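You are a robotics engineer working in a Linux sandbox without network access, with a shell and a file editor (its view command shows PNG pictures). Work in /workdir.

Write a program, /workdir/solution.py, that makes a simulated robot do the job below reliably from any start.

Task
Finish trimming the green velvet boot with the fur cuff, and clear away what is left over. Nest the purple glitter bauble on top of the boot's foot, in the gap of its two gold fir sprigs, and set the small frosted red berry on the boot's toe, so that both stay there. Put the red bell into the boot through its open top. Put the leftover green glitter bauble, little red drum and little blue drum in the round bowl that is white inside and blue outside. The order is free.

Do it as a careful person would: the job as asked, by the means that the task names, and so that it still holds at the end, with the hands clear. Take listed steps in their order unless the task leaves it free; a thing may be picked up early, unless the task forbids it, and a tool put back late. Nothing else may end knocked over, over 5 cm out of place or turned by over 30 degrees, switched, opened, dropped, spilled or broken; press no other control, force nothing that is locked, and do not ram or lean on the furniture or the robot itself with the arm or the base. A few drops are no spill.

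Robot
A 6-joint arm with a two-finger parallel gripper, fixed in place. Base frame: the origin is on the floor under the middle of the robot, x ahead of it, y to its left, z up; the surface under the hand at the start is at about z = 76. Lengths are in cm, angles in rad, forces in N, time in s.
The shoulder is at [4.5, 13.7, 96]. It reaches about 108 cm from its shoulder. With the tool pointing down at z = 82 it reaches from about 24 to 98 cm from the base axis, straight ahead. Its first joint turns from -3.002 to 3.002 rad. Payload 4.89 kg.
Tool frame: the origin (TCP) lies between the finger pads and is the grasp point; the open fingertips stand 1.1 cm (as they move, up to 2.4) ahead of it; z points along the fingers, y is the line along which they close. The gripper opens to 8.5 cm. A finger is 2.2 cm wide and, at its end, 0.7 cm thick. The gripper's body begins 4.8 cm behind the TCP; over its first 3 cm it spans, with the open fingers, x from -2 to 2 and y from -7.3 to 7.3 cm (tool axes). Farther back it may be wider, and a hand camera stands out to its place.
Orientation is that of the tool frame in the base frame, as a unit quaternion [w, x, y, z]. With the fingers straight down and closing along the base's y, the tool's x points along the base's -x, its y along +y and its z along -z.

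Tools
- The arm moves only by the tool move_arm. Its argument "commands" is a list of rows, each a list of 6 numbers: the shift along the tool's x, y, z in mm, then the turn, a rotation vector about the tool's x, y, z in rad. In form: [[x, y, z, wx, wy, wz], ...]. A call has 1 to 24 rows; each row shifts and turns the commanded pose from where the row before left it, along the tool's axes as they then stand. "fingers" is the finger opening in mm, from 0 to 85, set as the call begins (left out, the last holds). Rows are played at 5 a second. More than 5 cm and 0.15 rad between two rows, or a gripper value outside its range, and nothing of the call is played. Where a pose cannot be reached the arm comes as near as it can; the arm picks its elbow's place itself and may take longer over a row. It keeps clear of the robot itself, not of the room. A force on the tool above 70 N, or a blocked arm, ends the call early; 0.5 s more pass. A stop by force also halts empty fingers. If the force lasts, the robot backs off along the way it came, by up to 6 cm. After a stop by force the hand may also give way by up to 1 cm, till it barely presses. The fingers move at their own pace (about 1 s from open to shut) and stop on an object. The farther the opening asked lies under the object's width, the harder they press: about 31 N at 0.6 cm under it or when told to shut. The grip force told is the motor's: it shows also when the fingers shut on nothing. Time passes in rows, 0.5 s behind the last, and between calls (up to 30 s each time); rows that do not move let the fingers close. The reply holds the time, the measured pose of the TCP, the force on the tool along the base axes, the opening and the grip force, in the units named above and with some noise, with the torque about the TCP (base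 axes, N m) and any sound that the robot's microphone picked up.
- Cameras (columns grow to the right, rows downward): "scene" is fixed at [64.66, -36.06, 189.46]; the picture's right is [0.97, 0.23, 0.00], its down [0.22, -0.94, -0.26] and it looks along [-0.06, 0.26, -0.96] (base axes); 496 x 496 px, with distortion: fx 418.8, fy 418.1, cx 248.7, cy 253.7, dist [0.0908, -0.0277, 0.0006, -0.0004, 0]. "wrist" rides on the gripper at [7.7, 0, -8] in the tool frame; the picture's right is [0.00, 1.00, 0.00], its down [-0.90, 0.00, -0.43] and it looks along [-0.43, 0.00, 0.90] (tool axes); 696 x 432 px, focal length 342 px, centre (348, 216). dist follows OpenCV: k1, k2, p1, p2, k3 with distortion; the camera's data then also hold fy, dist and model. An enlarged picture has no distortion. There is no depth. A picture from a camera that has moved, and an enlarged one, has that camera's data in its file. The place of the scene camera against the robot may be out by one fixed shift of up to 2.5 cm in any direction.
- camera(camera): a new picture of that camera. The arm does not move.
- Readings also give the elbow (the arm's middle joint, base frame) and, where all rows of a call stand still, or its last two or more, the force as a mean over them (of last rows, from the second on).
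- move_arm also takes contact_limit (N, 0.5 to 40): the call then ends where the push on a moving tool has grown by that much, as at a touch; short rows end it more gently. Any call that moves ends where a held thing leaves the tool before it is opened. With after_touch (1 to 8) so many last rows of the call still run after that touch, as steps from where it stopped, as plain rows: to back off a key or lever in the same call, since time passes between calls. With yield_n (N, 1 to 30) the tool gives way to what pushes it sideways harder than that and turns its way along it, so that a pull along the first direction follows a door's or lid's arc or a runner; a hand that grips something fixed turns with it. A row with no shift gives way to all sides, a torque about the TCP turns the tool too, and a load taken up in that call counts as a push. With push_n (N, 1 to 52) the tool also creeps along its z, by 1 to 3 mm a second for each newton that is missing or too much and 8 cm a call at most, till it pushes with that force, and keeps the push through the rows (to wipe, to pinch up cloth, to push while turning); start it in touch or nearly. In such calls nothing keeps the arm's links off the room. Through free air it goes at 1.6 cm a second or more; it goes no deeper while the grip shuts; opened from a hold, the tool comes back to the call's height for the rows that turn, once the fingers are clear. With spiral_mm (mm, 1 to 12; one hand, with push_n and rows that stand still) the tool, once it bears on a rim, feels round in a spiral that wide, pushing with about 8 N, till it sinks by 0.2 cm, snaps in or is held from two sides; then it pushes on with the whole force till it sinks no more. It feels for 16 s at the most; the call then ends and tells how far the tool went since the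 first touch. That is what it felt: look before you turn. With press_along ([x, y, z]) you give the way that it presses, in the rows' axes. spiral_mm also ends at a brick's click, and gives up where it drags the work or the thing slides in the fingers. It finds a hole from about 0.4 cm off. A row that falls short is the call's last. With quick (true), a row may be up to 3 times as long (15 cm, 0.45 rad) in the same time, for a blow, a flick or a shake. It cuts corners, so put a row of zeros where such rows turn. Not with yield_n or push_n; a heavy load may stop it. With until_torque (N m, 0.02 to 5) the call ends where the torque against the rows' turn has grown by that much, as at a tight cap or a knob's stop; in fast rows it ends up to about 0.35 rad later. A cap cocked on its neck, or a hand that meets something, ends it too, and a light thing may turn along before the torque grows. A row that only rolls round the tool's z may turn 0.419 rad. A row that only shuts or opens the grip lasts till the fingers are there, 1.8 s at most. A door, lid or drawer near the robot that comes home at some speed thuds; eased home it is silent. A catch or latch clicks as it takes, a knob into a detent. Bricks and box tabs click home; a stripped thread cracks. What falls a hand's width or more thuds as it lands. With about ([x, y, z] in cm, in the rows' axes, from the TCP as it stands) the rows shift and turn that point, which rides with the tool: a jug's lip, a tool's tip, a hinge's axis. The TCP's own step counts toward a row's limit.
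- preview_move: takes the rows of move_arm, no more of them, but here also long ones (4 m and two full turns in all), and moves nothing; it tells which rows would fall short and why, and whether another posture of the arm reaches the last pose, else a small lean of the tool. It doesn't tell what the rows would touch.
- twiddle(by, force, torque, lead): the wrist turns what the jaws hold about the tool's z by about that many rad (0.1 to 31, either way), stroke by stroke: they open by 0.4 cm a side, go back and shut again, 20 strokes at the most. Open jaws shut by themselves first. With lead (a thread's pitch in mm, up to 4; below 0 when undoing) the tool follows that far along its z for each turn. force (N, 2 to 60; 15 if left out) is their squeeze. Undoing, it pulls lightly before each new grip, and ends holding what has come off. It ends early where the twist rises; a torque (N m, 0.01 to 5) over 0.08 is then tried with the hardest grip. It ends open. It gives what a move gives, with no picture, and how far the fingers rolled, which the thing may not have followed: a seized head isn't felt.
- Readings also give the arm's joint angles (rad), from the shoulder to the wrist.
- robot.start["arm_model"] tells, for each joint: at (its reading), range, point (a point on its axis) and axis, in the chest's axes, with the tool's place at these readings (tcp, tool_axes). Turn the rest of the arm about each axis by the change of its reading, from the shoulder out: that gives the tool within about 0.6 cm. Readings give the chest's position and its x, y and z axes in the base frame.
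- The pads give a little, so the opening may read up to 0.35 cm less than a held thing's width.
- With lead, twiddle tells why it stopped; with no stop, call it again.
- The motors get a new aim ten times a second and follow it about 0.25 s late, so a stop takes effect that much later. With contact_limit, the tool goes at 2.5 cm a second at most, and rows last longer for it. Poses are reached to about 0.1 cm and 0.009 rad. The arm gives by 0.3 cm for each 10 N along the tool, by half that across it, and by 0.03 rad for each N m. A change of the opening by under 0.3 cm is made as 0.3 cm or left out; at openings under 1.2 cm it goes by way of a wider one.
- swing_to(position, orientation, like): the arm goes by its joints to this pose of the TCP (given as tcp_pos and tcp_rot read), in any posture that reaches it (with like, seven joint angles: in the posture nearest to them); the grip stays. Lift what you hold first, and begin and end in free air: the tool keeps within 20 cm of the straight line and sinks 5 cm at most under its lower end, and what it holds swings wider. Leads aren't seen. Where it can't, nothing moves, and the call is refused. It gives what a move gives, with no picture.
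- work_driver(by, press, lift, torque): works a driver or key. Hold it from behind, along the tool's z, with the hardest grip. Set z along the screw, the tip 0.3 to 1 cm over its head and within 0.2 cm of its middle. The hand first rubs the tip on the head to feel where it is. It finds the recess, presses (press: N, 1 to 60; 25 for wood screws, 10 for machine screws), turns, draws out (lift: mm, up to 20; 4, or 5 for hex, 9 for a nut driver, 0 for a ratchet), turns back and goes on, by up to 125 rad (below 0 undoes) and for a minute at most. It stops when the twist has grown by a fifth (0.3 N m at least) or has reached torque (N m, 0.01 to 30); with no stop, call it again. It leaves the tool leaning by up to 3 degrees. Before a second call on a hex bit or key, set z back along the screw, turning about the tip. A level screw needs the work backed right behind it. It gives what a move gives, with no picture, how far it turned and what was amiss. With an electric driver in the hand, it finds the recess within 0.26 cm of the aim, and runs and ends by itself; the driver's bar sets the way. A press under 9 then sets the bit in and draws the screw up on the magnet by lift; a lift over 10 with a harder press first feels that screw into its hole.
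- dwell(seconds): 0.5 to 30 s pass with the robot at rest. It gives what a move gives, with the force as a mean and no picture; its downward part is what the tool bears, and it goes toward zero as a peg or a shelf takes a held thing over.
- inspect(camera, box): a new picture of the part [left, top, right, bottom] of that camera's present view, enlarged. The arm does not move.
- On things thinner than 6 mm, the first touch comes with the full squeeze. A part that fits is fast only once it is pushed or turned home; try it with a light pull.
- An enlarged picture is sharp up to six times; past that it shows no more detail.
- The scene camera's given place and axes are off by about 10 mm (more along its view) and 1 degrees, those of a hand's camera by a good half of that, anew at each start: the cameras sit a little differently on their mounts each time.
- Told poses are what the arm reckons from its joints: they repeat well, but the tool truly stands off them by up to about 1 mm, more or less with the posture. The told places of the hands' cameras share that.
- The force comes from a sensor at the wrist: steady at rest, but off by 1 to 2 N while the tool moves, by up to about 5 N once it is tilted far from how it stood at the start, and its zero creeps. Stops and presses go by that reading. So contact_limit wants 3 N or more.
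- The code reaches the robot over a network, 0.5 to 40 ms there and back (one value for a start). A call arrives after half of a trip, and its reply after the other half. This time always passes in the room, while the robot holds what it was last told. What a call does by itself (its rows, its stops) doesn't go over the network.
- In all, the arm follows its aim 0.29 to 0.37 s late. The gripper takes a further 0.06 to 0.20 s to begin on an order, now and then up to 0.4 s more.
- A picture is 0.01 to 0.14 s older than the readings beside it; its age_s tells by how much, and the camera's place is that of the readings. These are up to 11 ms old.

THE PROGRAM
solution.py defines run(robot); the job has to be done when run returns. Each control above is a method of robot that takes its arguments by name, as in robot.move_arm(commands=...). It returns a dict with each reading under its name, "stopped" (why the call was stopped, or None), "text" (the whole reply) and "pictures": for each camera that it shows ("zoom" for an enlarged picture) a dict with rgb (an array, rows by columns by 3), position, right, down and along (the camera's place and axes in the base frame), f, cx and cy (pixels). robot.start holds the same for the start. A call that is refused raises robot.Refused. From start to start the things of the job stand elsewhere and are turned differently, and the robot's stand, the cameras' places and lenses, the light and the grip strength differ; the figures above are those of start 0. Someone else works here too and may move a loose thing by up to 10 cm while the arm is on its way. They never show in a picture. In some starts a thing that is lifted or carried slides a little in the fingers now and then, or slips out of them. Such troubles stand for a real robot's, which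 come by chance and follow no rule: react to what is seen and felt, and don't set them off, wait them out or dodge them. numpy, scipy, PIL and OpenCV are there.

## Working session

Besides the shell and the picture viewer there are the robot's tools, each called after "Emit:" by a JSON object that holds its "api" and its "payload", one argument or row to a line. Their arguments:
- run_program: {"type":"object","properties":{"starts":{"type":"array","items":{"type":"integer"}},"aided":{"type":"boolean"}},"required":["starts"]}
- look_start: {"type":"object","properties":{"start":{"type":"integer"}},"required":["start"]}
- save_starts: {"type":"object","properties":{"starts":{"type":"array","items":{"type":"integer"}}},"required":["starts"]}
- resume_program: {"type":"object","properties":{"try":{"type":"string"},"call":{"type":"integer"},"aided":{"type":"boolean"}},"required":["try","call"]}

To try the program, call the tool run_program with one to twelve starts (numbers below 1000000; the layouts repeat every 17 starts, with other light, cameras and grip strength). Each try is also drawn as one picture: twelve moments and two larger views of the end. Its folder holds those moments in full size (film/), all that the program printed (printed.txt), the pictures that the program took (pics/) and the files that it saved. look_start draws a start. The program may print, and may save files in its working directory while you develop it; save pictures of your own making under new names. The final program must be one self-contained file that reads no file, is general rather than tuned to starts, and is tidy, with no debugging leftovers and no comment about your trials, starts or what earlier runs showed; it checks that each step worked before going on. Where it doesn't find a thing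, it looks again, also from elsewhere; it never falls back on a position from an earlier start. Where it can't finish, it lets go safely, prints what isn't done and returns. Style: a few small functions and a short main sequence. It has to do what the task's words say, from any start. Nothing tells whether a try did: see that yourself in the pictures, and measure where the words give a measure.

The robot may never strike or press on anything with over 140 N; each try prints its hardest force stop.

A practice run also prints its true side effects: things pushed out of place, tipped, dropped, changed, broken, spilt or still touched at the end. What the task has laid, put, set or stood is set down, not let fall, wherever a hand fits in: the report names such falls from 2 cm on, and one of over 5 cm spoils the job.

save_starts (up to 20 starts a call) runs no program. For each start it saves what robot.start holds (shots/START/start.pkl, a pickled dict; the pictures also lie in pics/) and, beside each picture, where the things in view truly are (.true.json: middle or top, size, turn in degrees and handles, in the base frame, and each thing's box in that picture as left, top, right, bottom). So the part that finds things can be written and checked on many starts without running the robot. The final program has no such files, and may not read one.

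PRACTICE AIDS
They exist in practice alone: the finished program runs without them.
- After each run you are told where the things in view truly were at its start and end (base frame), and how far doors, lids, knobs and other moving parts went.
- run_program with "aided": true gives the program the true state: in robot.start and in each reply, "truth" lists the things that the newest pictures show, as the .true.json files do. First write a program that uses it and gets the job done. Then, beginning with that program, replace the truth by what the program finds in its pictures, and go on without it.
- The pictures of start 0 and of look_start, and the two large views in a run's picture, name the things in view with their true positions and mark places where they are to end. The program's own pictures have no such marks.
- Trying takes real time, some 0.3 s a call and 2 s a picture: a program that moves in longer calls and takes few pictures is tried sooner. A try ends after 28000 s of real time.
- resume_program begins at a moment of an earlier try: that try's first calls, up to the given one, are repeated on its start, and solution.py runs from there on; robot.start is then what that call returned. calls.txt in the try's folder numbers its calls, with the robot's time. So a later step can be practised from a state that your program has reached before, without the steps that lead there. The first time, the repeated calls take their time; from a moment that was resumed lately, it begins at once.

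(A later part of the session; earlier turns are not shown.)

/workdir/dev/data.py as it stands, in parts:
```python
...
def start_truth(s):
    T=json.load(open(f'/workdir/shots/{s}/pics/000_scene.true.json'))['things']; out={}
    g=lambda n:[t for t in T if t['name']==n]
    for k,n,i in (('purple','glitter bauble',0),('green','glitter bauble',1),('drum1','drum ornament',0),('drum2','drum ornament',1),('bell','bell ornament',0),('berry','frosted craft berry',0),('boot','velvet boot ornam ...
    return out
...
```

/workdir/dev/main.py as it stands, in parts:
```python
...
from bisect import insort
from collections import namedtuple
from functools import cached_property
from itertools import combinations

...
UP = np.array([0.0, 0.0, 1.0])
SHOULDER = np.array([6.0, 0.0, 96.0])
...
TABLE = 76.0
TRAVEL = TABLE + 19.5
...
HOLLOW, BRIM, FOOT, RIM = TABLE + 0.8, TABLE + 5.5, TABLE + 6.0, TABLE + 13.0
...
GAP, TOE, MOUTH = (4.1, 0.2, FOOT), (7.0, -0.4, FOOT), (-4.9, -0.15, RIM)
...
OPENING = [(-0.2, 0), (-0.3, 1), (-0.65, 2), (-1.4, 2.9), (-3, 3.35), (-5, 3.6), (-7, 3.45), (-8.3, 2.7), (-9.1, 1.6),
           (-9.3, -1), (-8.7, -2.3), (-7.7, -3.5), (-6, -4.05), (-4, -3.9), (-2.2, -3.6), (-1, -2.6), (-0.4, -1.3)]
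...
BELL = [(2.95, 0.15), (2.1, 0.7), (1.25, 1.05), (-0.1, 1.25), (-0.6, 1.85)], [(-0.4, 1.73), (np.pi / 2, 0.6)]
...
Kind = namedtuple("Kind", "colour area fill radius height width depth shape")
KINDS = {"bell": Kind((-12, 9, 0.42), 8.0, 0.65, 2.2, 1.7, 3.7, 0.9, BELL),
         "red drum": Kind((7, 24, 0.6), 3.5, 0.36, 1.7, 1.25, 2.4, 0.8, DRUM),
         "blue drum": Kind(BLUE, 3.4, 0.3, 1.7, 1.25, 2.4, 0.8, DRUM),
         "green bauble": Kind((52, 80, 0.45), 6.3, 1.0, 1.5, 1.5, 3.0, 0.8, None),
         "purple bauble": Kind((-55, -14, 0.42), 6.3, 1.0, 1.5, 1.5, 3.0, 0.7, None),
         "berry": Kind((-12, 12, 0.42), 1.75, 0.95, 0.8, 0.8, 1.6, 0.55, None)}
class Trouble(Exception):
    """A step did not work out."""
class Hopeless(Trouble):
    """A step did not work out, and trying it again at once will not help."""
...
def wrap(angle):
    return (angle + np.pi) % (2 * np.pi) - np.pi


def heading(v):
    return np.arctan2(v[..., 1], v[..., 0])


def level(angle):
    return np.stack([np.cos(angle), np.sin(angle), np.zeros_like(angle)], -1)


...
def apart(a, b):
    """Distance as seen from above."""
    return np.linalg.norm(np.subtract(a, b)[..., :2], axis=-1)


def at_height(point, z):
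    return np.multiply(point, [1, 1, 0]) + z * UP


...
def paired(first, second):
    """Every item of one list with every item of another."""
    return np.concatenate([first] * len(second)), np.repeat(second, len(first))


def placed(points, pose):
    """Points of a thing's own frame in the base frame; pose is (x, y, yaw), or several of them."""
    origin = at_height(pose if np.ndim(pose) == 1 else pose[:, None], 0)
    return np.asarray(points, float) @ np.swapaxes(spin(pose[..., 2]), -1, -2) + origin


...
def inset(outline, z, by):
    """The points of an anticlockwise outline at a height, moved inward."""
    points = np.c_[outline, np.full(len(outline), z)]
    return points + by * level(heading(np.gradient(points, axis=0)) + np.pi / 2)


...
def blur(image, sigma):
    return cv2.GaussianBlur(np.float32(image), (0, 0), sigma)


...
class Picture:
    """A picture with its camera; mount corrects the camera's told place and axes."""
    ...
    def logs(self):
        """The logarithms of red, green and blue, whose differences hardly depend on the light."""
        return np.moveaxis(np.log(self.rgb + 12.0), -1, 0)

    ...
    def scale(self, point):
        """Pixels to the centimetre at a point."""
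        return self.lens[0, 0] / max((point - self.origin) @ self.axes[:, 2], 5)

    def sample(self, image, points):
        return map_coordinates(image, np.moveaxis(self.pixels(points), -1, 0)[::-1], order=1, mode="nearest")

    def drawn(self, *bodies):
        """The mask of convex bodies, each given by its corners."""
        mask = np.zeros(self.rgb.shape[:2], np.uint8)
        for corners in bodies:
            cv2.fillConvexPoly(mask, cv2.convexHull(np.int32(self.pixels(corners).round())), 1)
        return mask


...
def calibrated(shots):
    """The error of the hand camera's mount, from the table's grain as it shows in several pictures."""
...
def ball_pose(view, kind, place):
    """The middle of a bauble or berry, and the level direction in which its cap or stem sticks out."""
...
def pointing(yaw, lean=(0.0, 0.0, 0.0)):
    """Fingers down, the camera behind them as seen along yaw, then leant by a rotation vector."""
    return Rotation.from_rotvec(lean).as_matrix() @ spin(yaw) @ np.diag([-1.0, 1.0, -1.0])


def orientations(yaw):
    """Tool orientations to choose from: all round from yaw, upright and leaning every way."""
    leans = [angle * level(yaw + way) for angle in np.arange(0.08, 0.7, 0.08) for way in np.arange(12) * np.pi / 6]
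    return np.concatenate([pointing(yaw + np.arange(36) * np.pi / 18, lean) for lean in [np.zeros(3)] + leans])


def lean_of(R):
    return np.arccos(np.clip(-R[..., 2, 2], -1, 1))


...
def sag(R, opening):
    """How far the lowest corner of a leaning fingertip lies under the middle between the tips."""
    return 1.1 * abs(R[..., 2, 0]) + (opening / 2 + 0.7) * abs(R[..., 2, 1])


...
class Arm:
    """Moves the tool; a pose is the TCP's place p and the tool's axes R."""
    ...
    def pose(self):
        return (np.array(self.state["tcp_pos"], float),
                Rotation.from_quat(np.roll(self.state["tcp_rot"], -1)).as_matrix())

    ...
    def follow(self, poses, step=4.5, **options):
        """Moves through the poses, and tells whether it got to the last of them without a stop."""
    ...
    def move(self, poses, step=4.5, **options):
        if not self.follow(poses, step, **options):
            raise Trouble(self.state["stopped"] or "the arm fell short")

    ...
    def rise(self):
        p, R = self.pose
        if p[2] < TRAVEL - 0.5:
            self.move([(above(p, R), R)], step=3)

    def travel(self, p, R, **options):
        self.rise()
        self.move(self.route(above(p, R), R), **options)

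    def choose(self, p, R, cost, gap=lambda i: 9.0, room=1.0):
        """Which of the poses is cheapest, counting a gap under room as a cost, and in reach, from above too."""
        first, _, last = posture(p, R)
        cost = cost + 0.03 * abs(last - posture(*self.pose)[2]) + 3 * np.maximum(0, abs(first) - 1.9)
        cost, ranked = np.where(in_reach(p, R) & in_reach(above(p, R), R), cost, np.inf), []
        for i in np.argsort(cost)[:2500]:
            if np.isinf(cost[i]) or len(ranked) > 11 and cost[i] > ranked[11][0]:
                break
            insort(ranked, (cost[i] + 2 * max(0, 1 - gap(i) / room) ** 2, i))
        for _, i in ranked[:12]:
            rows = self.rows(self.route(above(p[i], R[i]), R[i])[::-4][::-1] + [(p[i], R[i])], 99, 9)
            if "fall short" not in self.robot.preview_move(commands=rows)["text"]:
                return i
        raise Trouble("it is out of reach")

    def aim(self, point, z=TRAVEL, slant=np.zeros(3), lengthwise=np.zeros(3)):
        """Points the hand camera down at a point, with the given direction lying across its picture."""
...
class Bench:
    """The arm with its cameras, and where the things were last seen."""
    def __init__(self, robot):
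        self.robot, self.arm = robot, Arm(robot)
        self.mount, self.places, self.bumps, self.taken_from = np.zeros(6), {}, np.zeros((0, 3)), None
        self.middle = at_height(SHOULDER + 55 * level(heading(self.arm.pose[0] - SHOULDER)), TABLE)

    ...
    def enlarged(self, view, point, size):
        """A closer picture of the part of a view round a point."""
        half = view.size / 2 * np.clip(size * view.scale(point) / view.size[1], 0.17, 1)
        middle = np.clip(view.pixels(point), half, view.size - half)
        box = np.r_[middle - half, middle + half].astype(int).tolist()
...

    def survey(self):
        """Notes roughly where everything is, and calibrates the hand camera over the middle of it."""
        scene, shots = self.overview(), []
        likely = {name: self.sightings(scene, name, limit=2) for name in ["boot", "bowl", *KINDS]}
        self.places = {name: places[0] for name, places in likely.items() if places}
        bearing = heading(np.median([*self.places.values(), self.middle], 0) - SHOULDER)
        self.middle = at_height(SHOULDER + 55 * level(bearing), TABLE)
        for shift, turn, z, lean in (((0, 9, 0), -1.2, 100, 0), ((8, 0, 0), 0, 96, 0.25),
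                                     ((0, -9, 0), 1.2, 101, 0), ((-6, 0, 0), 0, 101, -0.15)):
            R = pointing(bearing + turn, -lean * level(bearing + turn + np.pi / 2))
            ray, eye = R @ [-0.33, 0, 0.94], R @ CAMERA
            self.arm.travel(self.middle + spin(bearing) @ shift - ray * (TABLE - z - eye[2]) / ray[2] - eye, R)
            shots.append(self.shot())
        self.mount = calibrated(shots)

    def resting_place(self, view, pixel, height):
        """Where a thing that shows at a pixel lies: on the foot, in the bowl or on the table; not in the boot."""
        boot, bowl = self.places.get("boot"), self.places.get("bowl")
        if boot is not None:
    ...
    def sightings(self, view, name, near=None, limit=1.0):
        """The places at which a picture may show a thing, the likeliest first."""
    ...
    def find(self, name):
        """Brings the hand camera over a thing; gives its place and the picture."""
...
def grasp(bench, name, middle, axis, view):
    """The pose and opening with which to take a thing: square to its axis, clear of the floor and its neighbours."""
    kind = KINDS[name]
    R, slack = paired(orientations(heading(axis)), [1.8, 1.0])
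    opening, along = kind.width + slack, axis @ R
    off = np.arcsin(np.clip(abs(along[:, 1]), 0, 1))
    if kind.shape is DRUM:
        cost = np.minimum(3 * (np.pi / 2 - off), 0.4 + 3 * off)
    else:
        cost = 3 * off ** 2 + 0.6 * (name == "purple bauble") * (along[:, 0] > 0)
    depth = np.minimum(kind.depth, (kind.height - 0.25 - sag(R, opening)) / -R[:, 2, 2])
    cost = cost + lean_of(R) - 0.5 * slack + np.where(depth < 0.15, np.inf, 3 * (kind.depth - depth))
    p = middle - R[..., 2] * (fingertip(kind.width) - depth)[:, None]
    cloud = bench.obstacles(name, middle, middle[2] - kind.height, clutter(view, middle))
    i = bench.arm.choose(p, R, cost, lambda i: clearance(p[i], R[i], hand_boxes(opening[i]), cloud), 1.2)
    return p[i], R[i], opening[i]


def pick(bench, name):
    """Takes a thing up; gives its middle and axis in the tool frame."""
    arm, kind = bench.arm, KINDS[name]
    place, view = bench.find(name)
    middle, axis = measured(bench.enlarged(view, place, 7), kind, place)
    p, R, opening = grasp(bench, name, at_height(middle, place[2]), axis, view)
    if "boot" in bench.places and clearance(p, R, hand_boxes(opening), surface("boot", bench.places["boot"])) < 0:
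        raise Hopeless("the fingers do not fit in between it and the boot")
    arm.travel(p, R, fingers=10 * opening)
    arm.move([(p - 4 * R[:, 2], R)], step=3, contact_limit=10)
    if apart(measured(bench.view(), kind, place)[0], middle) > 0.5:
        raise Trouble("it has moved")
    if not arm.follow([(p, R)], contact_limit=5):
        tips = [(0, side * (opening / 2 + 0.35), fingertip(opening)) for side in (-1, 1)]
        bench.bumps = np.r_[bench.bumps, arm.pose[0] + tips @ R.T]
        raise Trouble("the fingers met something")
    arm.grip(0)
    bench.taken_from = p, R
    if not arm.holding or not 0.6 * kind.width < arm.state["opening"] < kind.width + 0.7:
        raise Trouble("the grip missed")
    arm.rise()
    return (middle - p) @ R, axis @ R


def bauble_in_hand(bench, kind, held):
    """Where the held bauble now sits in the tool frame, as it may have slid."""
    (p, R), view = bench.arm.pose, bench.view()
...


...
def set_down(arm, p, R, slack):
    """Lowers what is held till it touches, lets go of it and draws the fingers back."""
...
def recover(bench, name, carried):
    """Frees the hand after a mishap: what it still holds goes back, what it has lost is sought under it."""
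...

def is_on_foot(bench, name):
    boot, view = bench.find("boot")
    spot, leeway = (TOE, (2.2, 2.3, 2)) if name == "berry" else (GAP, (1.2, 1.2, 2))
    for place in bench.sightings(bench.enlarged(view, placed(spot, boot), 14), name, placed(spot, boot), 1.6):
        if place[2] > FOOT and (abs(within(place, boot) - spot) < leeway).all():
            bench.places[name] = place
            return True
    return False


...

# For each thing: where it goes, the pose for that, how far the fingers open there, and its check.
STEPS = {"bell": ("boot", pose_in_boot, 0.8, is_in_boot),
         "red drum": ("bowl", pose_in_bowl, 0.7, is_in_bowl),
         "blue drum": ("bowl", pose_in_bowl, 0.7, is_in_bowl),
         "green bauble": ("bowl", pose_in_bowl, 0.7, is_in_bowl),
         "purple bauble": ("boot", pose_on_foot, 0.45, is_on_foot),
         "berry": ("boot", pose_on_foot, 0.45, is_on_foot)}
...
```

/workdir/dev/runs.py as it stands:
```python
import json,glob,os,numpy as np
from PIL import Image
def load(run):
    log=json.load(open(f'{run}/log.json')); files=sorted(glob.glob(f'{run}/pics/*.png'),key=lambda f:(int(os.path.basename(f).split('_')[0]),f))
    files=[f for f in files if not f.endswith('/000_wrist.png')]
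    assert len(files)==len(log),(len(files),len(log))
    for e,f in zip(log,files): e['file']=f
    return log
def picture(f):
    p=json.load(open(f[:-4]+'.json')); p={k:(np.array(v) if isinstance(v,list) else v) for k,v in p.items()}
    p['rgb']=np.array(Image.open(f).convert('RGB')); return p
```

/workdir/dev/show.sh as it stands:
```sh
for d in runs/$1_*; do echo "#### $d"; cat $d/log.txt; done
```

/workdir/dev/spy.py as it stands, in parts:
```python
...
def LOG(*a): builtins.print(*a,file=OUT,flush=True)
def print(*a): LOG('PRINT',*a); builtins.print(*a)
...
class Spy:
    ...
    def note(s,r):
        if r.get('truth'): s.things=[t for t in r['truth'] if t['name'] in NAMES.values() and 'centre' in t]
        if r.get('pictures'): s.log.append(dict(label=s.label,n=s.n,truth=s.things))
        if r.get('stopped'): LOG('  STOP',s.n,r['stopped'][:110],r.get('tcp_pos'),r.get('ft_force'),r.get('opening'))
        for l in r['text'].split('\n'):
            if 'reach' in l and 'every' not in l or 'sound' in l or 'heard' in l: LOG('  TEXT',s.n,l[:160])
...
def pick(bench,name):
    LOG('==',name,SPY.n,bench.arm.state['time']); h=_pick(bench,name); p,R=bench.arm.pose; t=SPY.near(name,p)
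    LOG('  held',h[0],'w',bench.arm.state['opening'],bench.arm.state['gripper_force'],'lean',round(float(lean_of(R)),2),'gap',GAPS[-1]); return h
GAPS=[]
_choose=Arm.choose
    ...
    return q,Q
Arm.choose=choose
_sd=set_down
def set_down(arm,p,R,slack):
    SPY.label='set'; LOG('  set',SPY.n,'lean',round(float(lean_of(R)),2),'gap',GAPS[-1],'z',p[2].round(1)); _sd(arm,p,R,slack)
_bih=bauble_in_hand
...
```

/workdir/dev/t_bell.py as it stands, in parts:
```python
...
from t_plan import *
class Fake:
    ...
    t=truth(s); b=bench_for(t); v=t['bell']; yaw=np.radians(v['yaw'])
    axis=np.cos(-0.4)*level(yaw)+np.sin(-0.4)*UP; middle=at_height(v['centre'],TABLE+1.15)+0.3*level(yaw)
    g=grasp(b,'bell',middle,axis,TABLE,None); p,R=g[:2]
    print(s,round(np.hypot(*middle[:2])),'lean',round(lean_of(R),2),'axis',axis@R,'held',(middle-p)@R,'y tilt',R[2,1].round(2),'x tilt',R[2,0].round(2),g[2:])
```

```bash
cd /workdir && sed -i "s/middle=at_height(v\['centre'\],TABLE+1.15)+0.3\*level(yaw)/middle=at_height(v['centre'],TABLE+1.7)-1.0*level(yaw)/; s/axis,TABLE,None/axis,None/" dev/t_bell.py && time python3 dev/t_bell.py
cat > dev/test_bell.py <<'E'

# ======== bell grip test
def run(robot):
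    global SPY
    SPY=Spy(robot); bench=Bench(SPY); arm=bench.arm
    try:
        bench.survey(); home=bench.find('bell')[0]; bench.find('boot')
        bearing=heading(home-SHOULDER); home=at_height(home,TABLE+1.7)
        for k,yaw in enumerate([-1.57,-0.5,0.0,1.0,2.2,3.1,-2.0,1.3]):
            hold=None
            try:
                hold=held,axis=pick(bench,'bell'); w=arm.state['opening']
                p,R=arm.pose; LOG('  axis',axis,'ytilt',R[2,1].round(2))
                arm.travel(at_height(SHOULDER+75*level(bearing*0.6),TRAVEL),pointing(bearing*0.6+1))
                LOG('  after carry',arm.state['opening'])
                R=orientations(bearing); want=np.cos(-0.4)*level(bearing+yaw)+np.sin(-0.4)*UP
                p=home-R@held
                low=(p+2.4*R[...,2])[:,2]-sag(R,w+0.6)
                i=arm.choose(p,R,np.linalg.norm(R@axis-want,axis=1)+0.3*lean_of(R)+3*np.maximum(0,TABLE+0.1-low))
                arm.travel(p[i],R[i]); LOG('  before set',arm.state['opening']); set_down(arm,p[i],R[i],0.8); bench.places['bell']=home
            except Trouble as t:
                LOG('TROUBLE',t); recover(bench,'bell',hold is not None)
    except Exception: LOG(traceback.format_exc()); raise
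    finally: json.dump(SPY.log,open('log.json','w'))
E
python3 - <<'E'
s=open('/workdir/dev/spy.py').read()
a=s.index('def choose(self'); b=s.index('Arm.choose=choose')
s=s[:a]+'''def choose(self,p,R,cost,gap=None,room=1.0):
    if gap is None: return _choose(self,p,R,cost)
    i=_choose(self,p,R,cost,gap,room); GAPS.append(round(float(gap(i)),2)); return i
'''+s[b:]
s=s.replace("def set_down(arm,p,R,slack):","def set_down(arm,p,R,*a):").replace("_sd(arm,p,R,slack)","return _sd(arm,p,R,*a)")
s=s.replace("_sd=set_down","""_grip=Arm.grip
def grip(self,o):
    _grip(self,o); self.w0=self.state['opening']
Arm.grip=grip
_sd=set_down""").replace("'w',bench.arm.state['opening']","'w',bench.arm.w0,bench.arm.state['opening']")
s=s.replace("r['stopped'][:110]","r['stopped'].replace('the force on the tool changed by as much as was asked','touch').split(';')[0][:110]")
open('/workdir/dev/spy.py','w').write(s)
E
cat dev/main.py dev/spy.py dev/test_bell.py > solution.py
```

```text
0 106 lean 0.48 axis [-0.53 -0.46  0.71] held [0.   0.   1.45] y tilt 0.0 x tilt -0.46 (np.float64(5.5),)
1 101 lean 0.24 axis [0.92 0.09 0.38] held [0.  0.  1.7] y tilt -0.24 x tilt 0.0 (np.float64(5.5),)
2 68 lean 0.0 axis [-0.92 -0.    0.39] held [0.   0.   1.45] y tilt 0.0 x tilt 0.0 (np.float64(5.5),)
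3 103 lean 0.24 axis [-0.8 -0.   0.6] held [ 0.   -0.    1.45] y tilt 0.0 x tilt -0.24 (np.float64(5.5),)
4 67 lean 0.0 axis [-0.92 -0.    0.39] held [0.   0.   1.45] y tilt 0.0 x tilt 0.0 (np.float64(5.5),)
5 92 lean 0.0 axis [-0.92 -0.    0.39] held [0.   0.   1.45] y tilt 0.0 x tilt 0.0 (np.float64(5.5),)
6 99 lean 0.16 axis [ 0.97 -0.03  0.26] held [-0.    0.    1.45] y tilt 0.08 x tilt -0.14 (np.float64(5.5),)
7 98 lean 0.16 axis [ 0.97 -0.    0.24] held [-0.    0.    1.45] y tilt 0.0 x tilt -0.16 (np.float64(5.5),)
8 100 lean 0.16 axis [-0.86  0.04  0.51] held [-0.   -0.    1.45] y tilt -0.08 x tilt -0.14 (np.float64(5.5),)
9 99 lean 0.16 axis [ 0.97 -0.    0.24] held [ 0.   -0.    1.45] y tilt 0.0 x tilt -0.16 (np.float64(5.5),)
10 94 lean 0.08 axis [ 0.95 -0.    0.31] held [ 0.   -0.    1.45] y tilt 0.0 x tilt -0.08 (np.float64(5.5),)
11 103 lean 0.24 axis [ 0.99 -0.    0.16] held [0.   0.   1.45] y tilt 0.0 x tilt -0.24 (np.float64(5.5),)
12 100 lean 0.24 axis [ 0.99 -0.    0.16] held [-0.   -0.    1.45] y tilt 0.0 x tilt -0.24 (np.float64(5.5),)
13 65 lean 0.0 axis [-0.92  0.    0.39] held [0.   0.   1.45] y tilt 0.0 x tilt 0.0 (np.float64(5.5),)
14 92 lean 0.08 axis [0.95 0.   0.31] held [-0.   -0.    1.45] y tilt -0.0 x tilt -0.08 (np.float64(5.5),)
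15 103 lean 0.24 axis [0.97 0.14 0.19] held [ 0.   -0.    1.45] y tilt 0.08 x tilt -0.22 (np.float64(5.5),)
16 67 lean 0.0 axis [-0.92  0.    0.39] held [0.   0.   1.45] y tilt 0.0 x tilt 0.0 (np.float64(5.5),)
real	0m1.127s
user	0m0.799s
sys	0m0.079s
```

Emit:
{"api": "run_program", "payload": {
  "starts": [0,3,1],
  "aided": true
}}

```text
start 0: the program ran to its end; ended at 114 s after 104 calls; force stops 0; side effects: none; picture: runs/012_start0/film.png
truly, at the start (base frame, cm): glitter bauble middle [30.8, 10.4, 77.5], turned 106.0 degrees; gap between the sprigs top [91.7, 4.7, 82.0], turned -52.0 degrees; frosted craft berry middle [66.1, 1.8, 76.8], turned 12.0 degrees; boot toe top [93.0, 2.0, 82.0], turned -52.0 degrees; bell ornament middle [101.4, -33.7, 77.7], turned -77.0 degrees; velvet boot ornament middle [89.0, 7.8, 82.6], turned -52.0 degrees; drum ornament middle [65.3, 18.0, 77.3], turned 150.0 degrees; cereal bowl middle [32.4, -17.3, 78.7], turned -170.0 degrees; drum ornament middle [51.6, 1.5, 77.3], turned 112.0 degrees; glitter bauble middle [40.8, 15.7, 77.5], turned 103.0 degrees
truly, at the end (base frame, cm): gap between the sprigs top [91.7, 4.7, 82.0], turned -52.0 degrees; frosted craft berry middle [66.1, 1.8, 76.8], turned 12.0 degrees; boot toe top [93.0, 2.0, 82.0], turned -52.0 degrees; bell ornament middle [107.5, -34.0, 77.1], turned -117.0 degrees; velvet boot ornament middle [89.0, 7.8, 82.6], turned -52.0 degrees; drum ornament middle [65.3, 18.0, 77.3], turned 150.0 degrees; drum ornament middle [51.6, 1.5, 77.3], turned 112.0 degrees; glitter bauble middle [40.8, 15.7, 77.5], turned 103.0 degrees; drip tile middle [88.5, -49.5, 76.4], turned -84.0 degrees; gold fir sprig middle [103.5,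 -54.0, 77.1], turned -15.0 degrees; glue gun middle [70.8, -35.5, 80.0], turned 11.0 degrees; hot glue stick middle [69.7, -35.7, 83.4], turned 11.0 degrees; gold fir sprig middle [103.5, -61.5, 77.1], turned 10.0 degrees; trimmings tray middle [103.5, -61.5, 77.1], turned -90.0 degrees; wooden star middle [76.5, -20.4, 76.5], turned -158.0 degrees; wooden star middle [72.2, -24.4, 76.5], turned -170.0 degrees
truly, parts that move: fill light switch turns from -12 (shut) to 12 (open) degrees: 12 at the start, 12 to 12 on the way, 12 at the end; drums drawer slides from 0 (shut) to 115 (open) mm: 0 at the start, 0 to 0 on the way, 0 at the end; baubles drawer slides from 0 (shut) to 115 (open) mm: 0 at the start, 0 to 0 on the way, 0 at the end; glue gun stand turns from 55 (shut) to 0 (open) degrees: -0 at the start, -0 to -0 on the way, -0 at the end

start 3: the program ran to its end; ended at 322 s after 195 calls; force stops 0; side effects: none; picture: runs/012_start3/film.png
truly, at the start (base frame, cm): glitter bauble middle [44.6, 4.4, 77.5], turned -30.0 degrees; gap between the sprigs top [90.0, 9.3, 82.0], turned 74.0 degrees; frosted craft berry middle [74.5, -6.5, 76.8], turned -143.0 degrees; boot toe top [91.4, 11.9, 82.0], turned 74.0 degrees; bell ornament middle [100.1, -28.7, 77.7], turned -20.0 degrees; velvet boot ornament middle [89.1, 5.3, 82.6], turned 74.0 degrees; drum ornament middle [71.5, 8.3, 77.3], turned 74.0 degrees; cereal bowl middle [44.2, -43.8, 78.7], turned 1.0 degrees; drum ornament middle [55.8, 4.4, 77.3], turned -90.0 degrees; glitter bauble middle [44.4, -3.3, 77.5], turned 109.0 degrees; hot glue stick middle [69.7, -35.7, 83.4], turned 11.0 degrees; glue gun switch middle [65.6, -35.1, 78.2], turned to 12.0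 degrees (shut -12.0, open 12.0); wooden star middle [72.2, -24.4, 76.5], turned -170.0 degrees; glue gun middle [70.8, -35.5, 80.0], turned 11.0 degrees; glue gun trigger middle [71.4, -35.4, 78.8], turned to -0.0 degrees (shut 0.0, open 20.0); wooden star middle [76.5, -20.4, 76.5], turned -158.0 degrees
truly, at the end (base frame, cm): glitter bauble middle [44.6, 4.4, 77.5], turned -30.0 degrees; bell ornament middle [99.2, -27.8, 77.7], turned 106.0 degrees; velvet boot ornament middle [89.1, 5.3, 82.6], turned 74.0 degrees; drum ornament middle [71.5, 8.3, 77.3], turned 74.0 degrees; cereal bowl middle [44.2, -43.8, 78.7], turned 1.0 degrees; drum ornament middle [55.8, 4.4, 77.3], turned -90.0 degrees; fill light switch middle [108.3, -8.1, 78.8], turned to 12.0 degrees (shut -12.0, open 12.0); wooden star middle [76.5, -20.4, 76.5], turned -158.0 degrees; gold fir sprig middle [86.4, 9.0, 83.6], turned 74.0 degrees; wooden star middle [72.2, -24.4, 76.5], turned -170.0 degrees; glue gun stand middle [76.9, -34.3, 76.7], turned to -0.0 degrees (shut 55.0, open 0.0); glue gun middle [70.8, -35.5, 80.0], turned 11.0 degrees; hot glue stick middle [69.7, -35.7, 83.4], turned 11.0 degrees; glue gun trigger middle [71.4, -35.4, 78.8], turned to -0.0 degrees (shut 0.0, open 20.0); drip tile middle [88.5, -49.5, 76.4], turned -84.0 degrees; gold fir sprig middle [103.5, -54.0, 77.1], turned -15.0 degrees
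truly, parts that move: glue gun switch turns from -12 (shut) to 12 (open) degrees: 12 at the start, 12 to 12 on the way, 12 at the end; glue gun trigger turns from 0 (shut) to 20 (open) degrees: -0 at the start, -0 to -0 on the way, -0 at the end; glue gun feed collar slides from 0 (shut) to 4 (open) mm: -0 at the start, -0 to -0 on the way, -0 at the end; glue gun stand turns from 55 (shut) to 0 (open) degrees: -0 at the start, -0 to -0 on the way, -0 at the end; fill light switch turns from -12 (shut) to 12 (open) degrees: 12 at the start, 12 to 12 on the way, 12 at the end; drums drawer slides from 0 (shut) to 115 (open) mm: 0 at the start, 0 to 0 on the way, 0 at the end; baubles drawer slides from 0 (shut) to 115 (open) mm: 0 at the start, 0 to 0 on the way, 0 at the end

start 1: the program ran to its end; ended at 327 s after 196 calls; force stops 0; side effects: none; picture: runs/012_start1/film.png
truly, at the start (base frame, cm): glitter bauble middle [50.5, -2.3, 77.5], turned 92.0 degrees; gap between the sprigs top [80.0, -36.0, 82.0], turned 167.0 degrees; frosted craft berry middle [41.7, -45.3, 76.8], turned -56.0 degrees; boot toe top [77.2, -34.8, 82.0], turned 167.0 degrees; bell ornament middle [67.1, -75.7, 77.7], turned -145.0 degrees; velvet boot ornament middle [84.0, -36.7, 82.6], turned 167.0 degrees; drum ornament middle [74.5, -15.5, 77.3], turned -54.0 degrees; cereal bowl middle [27.6, -34.9, 78.7], turned -136.0 degrees; drum ornament middle [68.2, -12.0, 77.3], turned 167.0 degrees; glitter bauble middle [46.1, -13.9, 77.5], turned -179.0 degrees
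truly, at the end (base frame, cm): glitter bauble middle [50.5, -2.3, 77.5], turned 92.0 degrees; gap between the sprigs top [80.0, -36.0, 82.0], turned 167.0 degrees; frosted craft berry middle [41.7, -45.3, 76.8], turned -56.0 degrees; boot toe top [77.2, -34.8, 82.0], turned 167.0 degrees; bell ornament middle [69.2, -74.9, 77.4], turned 24.0 degrees; velvet boot ornament middle [84.0, -36.7, 82.6], turned 167.0 degrees; drum ornament middle [74.5, -15.5, 77.3], turned -54.0 degrees; cereal bowl middle [27.6, -34.9, 78.7], turned -136.0 degrees; drum ornament middle [68.2, -12.0, 77.3], turned 167.0 degrees; drip tile middle [52.3, -79.9, 76.4], turned -129.0 degrees; glue gun stand middle [54.9, -61.0, 76.7], turned to -0.0 degrees (shut 55.0, open 0.0); hot glue stick middle [48.8, -56.8, 83.4], turned -34.0 degrees; glue gun middle [49.7, -57.4, 80.0], turned -34.0 degrees; gold fir sprig middle [59.8, -93.7, 77.1], turned -60.0 degrees; wooden star middle [64.5, -50.8, 76.5], turned 157.0 degrees; wooden star middle [58.6, -50.6, 76.5], turned 145.0 degrees
truly, parts that move: glue gun feed collar slides from 0 (shut) to 4 (open) mm: -0 at the start, -0 to -0 on the way, -0 at the end; glue gun stand turns from 55 (shut) to 0 (open) degrees: -0 at the start, -0 to -0 on the way, -0 at the end; fill light switch turns from -12 (shut) to 12 (open) degrees: 12 at the start, 12 to 12 on the way, 12 at the end
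```

```bash
cd /workdir && sh dev/show.sh 012 | cut -c1-150 | grep -v '^  set\|^==' 
```

```text
#### runs/012_start0
survey [] [0.29 0.39 0.95] [ 0.22  0.26 -0.25]
  held [0.01 0.   1.42] w 3.4 3.4 31.0 lean 0.48 gap 9.0
  axis [0.53 0.46 0.71] ytilt -0.0
  after carry 3.4
  before set 3.4
  STOP 42 stopped in row 7: touch [100.7, -32.63, 79.23] [-0.8, -0.4, 2.0] 3.4
  held [0.02 0.   1.42] w 3.4 3.4 31.1 lean 0.56 gap 9.0
  axis [0.47 0.46 0.75] ytilt -0.0
  after carry 3.36
  before set 3.32
  STOP 62 stopped in row 6: the held thing left the tool [98.91, -32.35, 82.08] [-1.4, -1.1, 1.2] 0.0
TROUBLE stopped in row 6: the held thing left the tool; the commanded pose is now the measured one
  find bell [106.89 -33.62  77.7 ] err 0.72 0 calls 64 72
TROUBLE it is out of reach
TROUBLE it is out of reach
TROUBLE it is out of reach
TROUBLE it is out of reach
TROUBLE it is out of reach
TROUBLE it is out of reach
#### runs/012_start1
survey [] [-0.15 -0.01 -0.13] [-0.48 -0.06  0.06]
  held [ 0.   -0.01  1.67] w 3.69 3.69 31.9 lean 0.24 gap 5.34
  axis [0.92 0.09 0.38] ytilt -0.24
  after carry 3.69
  before set 3.69
  STOP 42 stopped in row 7: touch [67.1, -75.2, 79.42] [0.1, 0.1, 0.0] 3.69
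  held [-0.   -0.01  1.67] w 3.69 3.69 32.1 lean 0.24 gap 5.33
  axis [0.92 0.09 0.38] ytilt -0.24
  after carry 3.69
  before set 3.69
  STOP 63 stopped in row 4: touch [67.07, -75.08, 79.64] [0.1, 0.0, -0.2] 3.69
  held [0.01 0.   1.42] w 3.8 3.8 31.4 lean 0.32 gap 6.17
  axis [ 0.75 -0.    0.66] ytilt -0.0
  after carry 3.8
  before set 3.8
  STOP 85 stopped in row 7: touch [67.11, -75.16, 79.09] [-0.5, 0.3, 0.1] 3.8
  held [ 0.01 -0.    1.42] w 3.8 3.8 32.3 lean 0.32 gap 5.41
  axis [0.75 0.   0.66] ytilt -0.0
  after carry 3.8
  before set 3.8
  STOP 108 stopped in row 7: touch [66.97, -75.3, 79.08] [0.5, 0.0, -0.1] 3.8
  held [ 0.01 -0.    1.42] w 3.8 3.8 31.5 lean 0.4 gap 5.83
  axis [ 0.7  -0.    0.72] ytilt 0.0
  after carry 3.8
  before set 3.8
  STOP 129 stopped in row 1: touch [67.0, -75.09, 80.08] [-0.3, -0.4, -0.1] 3.8
  held [-0.01 -0.    1.42] w 3.8 3.8 32.2 lean 0.4 gap 3.11
  axis [1. 0. 0.] ytilt -0.0
  after carry 3.8
  before set 3.8
  STOP 150 stopped in row 7: touch [67.12, -75.07, 78.89] [-0.1, -0.5, 0.4] 3.8
  held [-0.01 -0.    1.42] w 3.8 3.8 31.6 lean 0.24 gap 2.42
  axis [ 0.99 -0.    0.16] ytilt 0.0
  after carry 3.8
  before set 3.8
  held [-0.01  0.    1.42] w 3.8 3.8 31.7 lean 0.39 gap 6.0
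  axis [ 1. -0.  0.] ytilt -0.0
  after carry 3.8
  before set 3.8
  STOP 193 stopped in row 6: touch [67.11, -75.07, 79.46] [-0.1, -0.7, -0.5] 3.8
#### runs/012_start3
survey [] [ 0.17 -0.06  1.92] [-0.12 -0.29  0.1 ]
  held [-0.01 -0.    1.42] w 3.8 3.8 41.2 lean 0.32 gap 9.0
  axis [-0.75 -0.    0.66] ytilt -0.0
  after carry 3.8
  before set 3.8
  STOP 42 stopped in row 7: touch [99.14, -28.2, 79.1] [0.4, 0.6, 0.1] 3.8
  held [-0.01  0.    1.42] w 3.8 3.8 41.5 lean 0.49 gap 9.0
  axis [-0.64  0.    0.77] ytilt 0.0
  after carry 3.8
  before set 3.8
  STOP 63 stopped in row 8: touch [98.99, -28.08, 79.01] [0.9, 0.9, -0.3] 3.8
  held [-0.01  0.    1.42] w 3.8 3.8 40.9 lean 0.32 gap 9.0
  axis [-0.75 -0.    0.66] ytilt -0.0
  after carry 3.8
  before set 3.8
  STOP 84 stopped in row 7: touch [98.99, -28.46, 79.09] [0.5, 0.4, -0.2] 3.8
  held [-0.01 -0.    1.42] w 3.8 3.8 40.6 lean 0.32 gap 6.77
  axis [-0.75 -0.    0.66] ytilt 0.0
  after carry 3.8
  before set 3.8
  STOP 105 stopped in row 7: touch [98.94, -28.69, 79.13] [0.4, 0.1, 0.4] 3.8
  held [-0.01  0.    1.42] w 3.8 3.8 41.8 lean 0.4 gap 9.0
  axis [-0.7   0.    0.72] ytilt 0.0
  after carry 3.8
  before set 3.8
  STOP 125 stopped in row 1: touch [98.83, -27.96, 80.17] [0.2, 0.5, -0.5] 3.8
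  held [ 0.02 -0.    1.42] w 3.84 3.84 41.2 lean 0.64 gap 9.0
  axis [-0.97  0.   -0.24] ytilt 0.0
  after carry 3.84
  before set 3.84
  STOP 147 stopped in row 7: touch [98.72, -28.39, 79.18] [-0.4, 0.7, 0.3] 3.84
  held [ 0.01 -0.    1.42] w 3.8 3.8 41.3 lean 0.32 gap 7.95
  axis [-1.   -0.    0.08] ytilt 0.0
  after carry 3.8
  before set 3.8
  STOP 170 stopped in row 6: touch [98.92, -28.77, 79.1] [-0.1, 0.4, 0.1] 3.8
  held [0.01 0.   1.42] w 3.8 3.8 42.3 lean 0.48 gap 6.06
  axis [-1.   -0.   -0.08] ytilt -0.0
  after carry 3.8
  before set 3.8
  STOP 192 stopped in row 7: touch [99.19, -27.79, 78.89] [1.1, 0.5, 0.0] 3.8
```

```bash
cd /workdir && python3 - <<'E'
s=open('dev/main.py').read()
def rep(a,b,n=1):
    global s
    assert s.count(a)>=1,a
    s=s.replace(a,b)
rep('''2.2, 1.7, 3.7, 0.9, BELL)''','''2.2, 1.95, 3.7, 1.1, BELL)''')
rep('''def orientations(yaw):
    """Tool orientations to choose from: all round from yaw, upright and leaning every way."""
    leans = [angle * level(yaw + way) for angle in np.arange(0.08, 0.7, 0.08) for way in np.arange(12) * np.pi / 6]
    return np.concatenate([pointing(yaw + np.arange(36) * np.pi / 18, lean) for lean in [np.zeros(3)] + leans])
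''','''def orientations(yaw, most=0.7):
    """Tool orientations to choose from: all round from yaw, upright and leaning, but not down on the camera."""
    leans = [angle * level(yaw + way) for angle in np.arange(0.08, most, 0.08) for way in np.arange(12) * np.pi / 6]
    R = np.concatenate([pointing(yaw + np.arange(36) * np.pi / 18, lean) for lean in [np.zeros(3)] + leans])
    return R[R[:, 2, 0] > -0.6]
''')
rep('''paired(orientations(heading(axis)), [1.8, 1.0])''','''paired(orientations(heading(axis), 1.1), [1.8, 1.0])''')
rep('''        cost = 3 * off ** 2 + 0.6 * (name == "purple bauble") * (along[:, 0] > 0)''','''        cost = (16 if kind.shape else 1.5) * off ** 2 + 0.6 * (name == "purple bauble") * (along[:, 0] > 0)''')
rep('''np.where(depth < 0.15, np.inf, 3 * (kind.depth - depth))''','''np.where(depth < 0.15, np.inf, 4 * (1 - depth / kind.depth) ** 2)''')
a=s.index('def set_down(')
s=s[:a]+'''def set_down(arm, p, R, slack, early=9.0):
    """Lowers what is held till it touches, lets go of it unless that is too early, and draws the fingers back."""
    arm.move([(p - 3.5 * R[:, 2], R)], step=3)
    if arm.follow([(p - 0.8 * R[:, 2], R)], contact_limit=4):
        arm.follow([(p + 0.6 * R[:, 2], R)], step=0.15, contact_limit=3)
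    if arm.pose[0][2] > p[2] + early:
        raise Trouble("it met something on its way down")
    arm.grip(arm.state["opening"] + slack)
    arm.move([(arm.pose[0] - 3 * R[:, 2], R)], step=0.7)
    arm.rise()


def put(bench, name, held, axis):
    """Carries the held thing to the boot or bowl, as it now stands, and sets it down there."""
    step = STEPS[name]
    for _ in range(3):
        place = bench.find(step.goal)[0]
        if name == "purple bauble":
            held = bauble_in_hand(bench, KINDS[name], held)
        p, R = step.pose(bench, name, place, held, axis)
        bench.arm.travel(p, R)
        if all(apart(now, place) < 0.6 for now in bench.sightings(bench.view(), step.goal, place)[:1]):
            bench.places[name] = p + R @ held
            return set_down(bench.arm, p, R, step.slack, step.early)
    raise Trouble(f"the {step.goal} does not stay where it is")


def recover(bench, name, carried):
    """Frees the hand after a mishap: what it still holds goes back, what it has lost is sought under it."""
    arm = bench.arm
    if arm.holding:
        p, R = bench.taken_from
        if np.linalg.norm(arm.pose[0] - p) > 1:
            arm.travel(p, R)
        set_down(arm, p, R, 1.0)
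    if carried:
        bench.places[name] = at_height(arm.pose[0], TABLE + 1.5)
    arm.rise()


# ---------------------------------------------------------------- checking

def is_in_boot(bench, name):
    """Whether it shows down the shaft, or has gone out of sight under the foot after it was let go in the mouth."""
    boot, view = bench.find("boot")
    mouth = placed(MOUTH, boot)
    if name in bench.places and apart(bench.places[name], mouth) < 1 and not bench.sightings(view, name, limit=0.8):
        return True
    for slant in (0, 0.25):
        bench.arm.aim(at_height(mouth, FOOT + 3), TRAVEL + 4.5, slant * level(boot[2]))
        view = bench.enlarged(bench.view(), mouth, 12)
        red, green, _ = np.moveaxis(blur(view.rgb, 3), -1, 0)
        shown = (red > 2 * green + 4) & view.drawn(placed(inset(OPENING, RIM, 0.5), boot))
        if shown.sum() > 0.8 * view.scale(at_height(mouth, TABLE)) ** 2:
            return True
    return False
'''+s[s.index('\n\ndef is_on_foot'):]
open('dev/main.py','w').write(s)
E
sed -i "s/TABLE+1.7/TABLE+1.95/" dev/t_bell.py dev/test_bell.py; python3 dev/t_bell.py | head -4
```

```text
0 106 lean 0.48 axis [-0.69 -0.13  0.71] held [ 0.   -0.    1.83] y tilt 0.23 x tilt -0.4 (np.float64(5.5),)
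1 101 lean 0.24 axis [ 0.92 -0.07  0.38] held [-0.    0.    1.48] y tilt -0.23 x tilt -0.04 (np.float64(5.5),)
2 68 lean 0.0 axis [-0.92 -0.    0.39] held [0.   0.   1.25] y tilt 0.0 x tilt 0.0 (np.float64(5.5),)
3 103 lean 0.24 axis [-0.8 -0.   0.6] held [ 0.   -0.    1.25] y tilt 0.0 x tilt -0.24 (np.float64(5.5),)
```

```bash
cd /workdir && python3 - <<'E'
s=open('dev/main.py').read()
def rep(a,b,n=1):
    global s
    assert s.count(a)>=1,a
    s=s.replace(a,b)
rep('from collections import namedtuple\n','from collections import namedtuple\nfrom contextlib import suppress\n')
rep('''self.mount, self.places, self.bumps, self.taken_from = np.zeros(6), {}, np.zeros((0, 3)), None''','''self.mount, self.places, self.bumps = np.zeros(6), {}, np.zeros((0, 3))
        self.taken_from, self.lifts = {}, 0''')
rep('''        self.mount = calibrated(shots)
''','''        self.mount = calibrated(shots)
        for name in ("bowl", "boot"):
            with suppress(Hopeless):
                self.find(name)
''')
rep('''    bench.taken_from = p, R
    if not arm.holding or not 0.6 * kind.width < arm.state["opening"] < kind.width + 0.7:
        raise Trouble("the grip missed")
''','''    if not arm.holding or not 0.6 * kind.width < arm.state["opening"] < kind.width + 0.7:
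        arm.grip(opening)
        raise Trouble("the grip missed")
    bench.taken_from[name] = p, R
    bench.lifts += 1
''')
a=s.index('def recover('); b=s.index('def is_on_foot')
s=s[:a]+'''def recover(bench, name):
    """Frees the hand after a mishap: what it still holds goes back to where it was taken from."""
    arm = bench.arm
    for _ in range(3):
        with suppress(Trouble, bench.robot.Refused):
            if arm.holding:
                arm.travel(*bench.taken_from[name])
                set_down(arm, *bench.taken_from[name], 1.0)
            return arm.rise()
    raise Hopeless("the hand does not come free")


# ---------------------------------------------------------------- checking

def shows_in_shaft(bench, boot, slant):
    mouth = placed(MOUTH, boot)
    bench.arm.aim(at_height(mouth, FOOT + 3), TRAVEL + 4.5, slant * level(boot[2]))
    view = bench.enlarged(bench.view(), mouth, 12)
    red, green, _ = np.moveaxis(blur(view.rgb, 3), -1, 0)
    shown = (red > 2 * green + 4) & view.drawn(placed(inset(OPENING, RIM, 0.5), boot))
    return shown.sum() > 0.8 * view.scale(at_height(mouth, TABLE)) ** 2


def is_in_boot(bench, name):
    """It is in if it shows down the shaft, or was let go in the mouth and shows nowhere outside; there it stays."""
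    if name in bench.places:
        boot, view = bench.find("boot")
        hidden = apart(bench.places[name], placed(MOUTH, boot)) < 1.5 and not bench.sightings(view, name, limit=0.8)
        if any(shows_in_shaft(bench, boot, slant) for slant in (0, 0.25)) or hidden:
            del bench.places[name]
    return name not in bench.places


'''+s[b:]
a=s.index('# For each thing: where it goes')
s=s[:a]+'''# For each thing: where it goes, the pose for that, how far the fingers open there, how much too high it may
# be let go, and its check.
Step = namedtuple("Step", "goal pose slack early check")
INTO_BOWL = Step("bowl", pose_in_bowl, 0.7, 3.2, is_in_bowl)
ONTO_FOOT = Step("boot", pose_on_foot, 0.45, 0.9, is_on_foot)
STEPS = {"bell": Step("boot", pose_in_boot, 0.8, 1.0, is_in_boot),
         "red drum": INTO_BOWL, "blue drum": INTO_BOWL, "green bauble": INTO_BOWL,
         "berry": ONTO_FOOT, "purple bauble": ONTO_FOOT}


def settle(bench, name):
    """Moves a thing to where it belongs till it is seen there, and tells whether it is."""
    for _ in range(5):
        try:
            if name in bench.taken_from and STEPS[name].check(bench, name):
                return True
            put(bench, name, *pick(bench, name))
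        except (Trouble, bench.robot.Refused) as trouble:
            print(f"{name}: {trouble}")
            recover(bench, name)
            if isinstance(trouble, Hopeless):
                break
    return False


def run(robot):
    bench, done = Bench(robot), dict.fromkeys(STEPS, False)
    try:
        bench.survey()
        for _ in range(4):
            lifts = bench.lifts
            for name in STEPS:
                done[name] = settle(bench, name)
            if bench.lifts == lifts:
                break
    except (Trouble, robot.Refused) as trouble:
        print(f"Stopped: {trouble}")
    left = [name for name in STEPS if not done[name]]
    print(f"Not done: {', '.join(left)}." if left else "Done: the boot is trimmed and the leftovers are in the bowl.")
'''
open('dev/main.py','w').write(s)
E
cat > dev/t_stem.py <<'E'
import sys,glob,json,pickle,time; sys.path.insert(0,'/workdir/dev')
from runs import *; from main import *
import main as MM, data as D
np.set_printoptions(suppress=True,precision=0,linewidth=190)
M=pickle.load(open('dev/mounts.pkl','rb'))
N={'green':'green bauble','purple':'purple bauble','berry':'berry'}
res={}
for r in D.RUNS:
    L=load(r); tr=D.start_truth(D.sno(r)%17)
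    for k,n in N.items():
        for e in [e for e in L if e['label']=='zoom '+k][:1]:
            view=Picture(picture(e['file']),M[r][1]); kind=KINDS[n]
            middle,_=MM.ball_pose(view,kind,at_height(tr[k]['centre'],TABLE+kind.height))
            ways=level(np.arange(72)*np.pi/36); unit,light=view.scale(middle),view.logs.mean(0)
            detail=blur(abs(blur(light,0.02*unit)-blur(light,0.06*unit)),0.1*unit)
            for outs in ((0.35,0.5,0.65),(0.35,0.5,0.65,0.8),(0.4,0.6,0.8,1.0),(0.5,0.65,0.8,0.95)):
                shown=sum(view.sample(detail,middle+(kind.radius+o)*ways) for o in outs)
                res.setdefault((n,outs),[]).append(np.degrees(wrap(heading(ways[shown.argmax()])-np.radians(tr[k]['yaw']))))
for k in sorted(res): print(k,np.array(res[k]))
E
python3 dev/t_stem.py
```

```text
('berry', (0.35, 0.5, 0.65)) [-2.  0. -4. -4. -2. -1.  2.  1.  0.  0. -2.  1. -1.  0. -3. -1. -1. -2.  1.  1. -2. -1.]
('berry', (0.35, 0.5, 0.65, 0.8)) [-2.  0. -4. -4. -2. -1.  2.  1.  0.  0. -2.  1. -1.  0. -3. -1. -1. -2.  1.  1. -2. -1.]
('berry', (0.4, 0.6, 0.8, 1.0)) [-2.  0. -4.  1. -2. -1.  2.  1.  0.  0. -2.  1. -1.  0.  2. -1. -1. -2.  1.  1. -2. -1.]
('berry', (0.5, 0.65, 0.8, 0.95)) [-2.  0. -4.  1. -2. -1.  2.  1.  0.  0. -2.  1. -1.  0.  2. -1. -1. -2.  1.  1. -2. -1.]
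('green bauble', (0.35, 0.5, 0.65)) [ 2. -6. -1. -7.  1. -3. -7.  5. -4. -7.  2.  0. -1. -1.  0. -2.  3.  1. -1. -7.  1. -3.]
('green bauble', (0.35, 0.5, 0.65, 0.8)) [ 2. -6. -1. -7.  1. -3. -7.  5. -4. -7.  2.  0. -1. -1.  0. -2.  3.  1. -1. -7.  1. -3.]
('green bauble', (0.4, 0.6, 0.8, 1.0)) [ 2. -6. -1. -7.  1. -3. -7.  5.  1. -7.  2.  0. -1. -1.  0.  3.  3.  1. -1. -7.  1. -3.]
('green bauble', (0.5, 0.65, 0.8, 0.95)) [ 2. -6. -1. -2.  1. -3. -7.  5.  1. -7.  2.  0. -1. -1.  0.  3.  3.  1. -1. -7.  1. -3.]
('purple bauble', (0.35, 0.5, 0.65)) [-1.  0. -2. -1.  0.  5. -1. -0.  1.  2. -1.  1.  3.  4.  1.  3.  1. -0.  3.  4.  0.  0.]
('purple bauble', (0.35, 0.5, 0.65, 0.8)) [-1.  0. -2. -1.  0.  5. -1. -0.  1.  2. -1.  1.  3.  4.  1.  3.  1. -0.  3.  4.  0.  0.]
('purple bauble', (0.4, 0.6, 0.8, 1.0)) [-1.  0. -2. -1.  0.  5. -1. -0.  1.  2. -1.  1.  3.  4.  1.  3.  1. -0.  3.  4.  0.  0.]
('purple bauble', (0.5, 0.65, 0.8, 0.95)) [-1.  0. -2. -1.  0.  5. -1. -0.  1.  2. -1.  1.  3.  4.  1.  3.  1. -0. -2.  4.  0.  0.]
```

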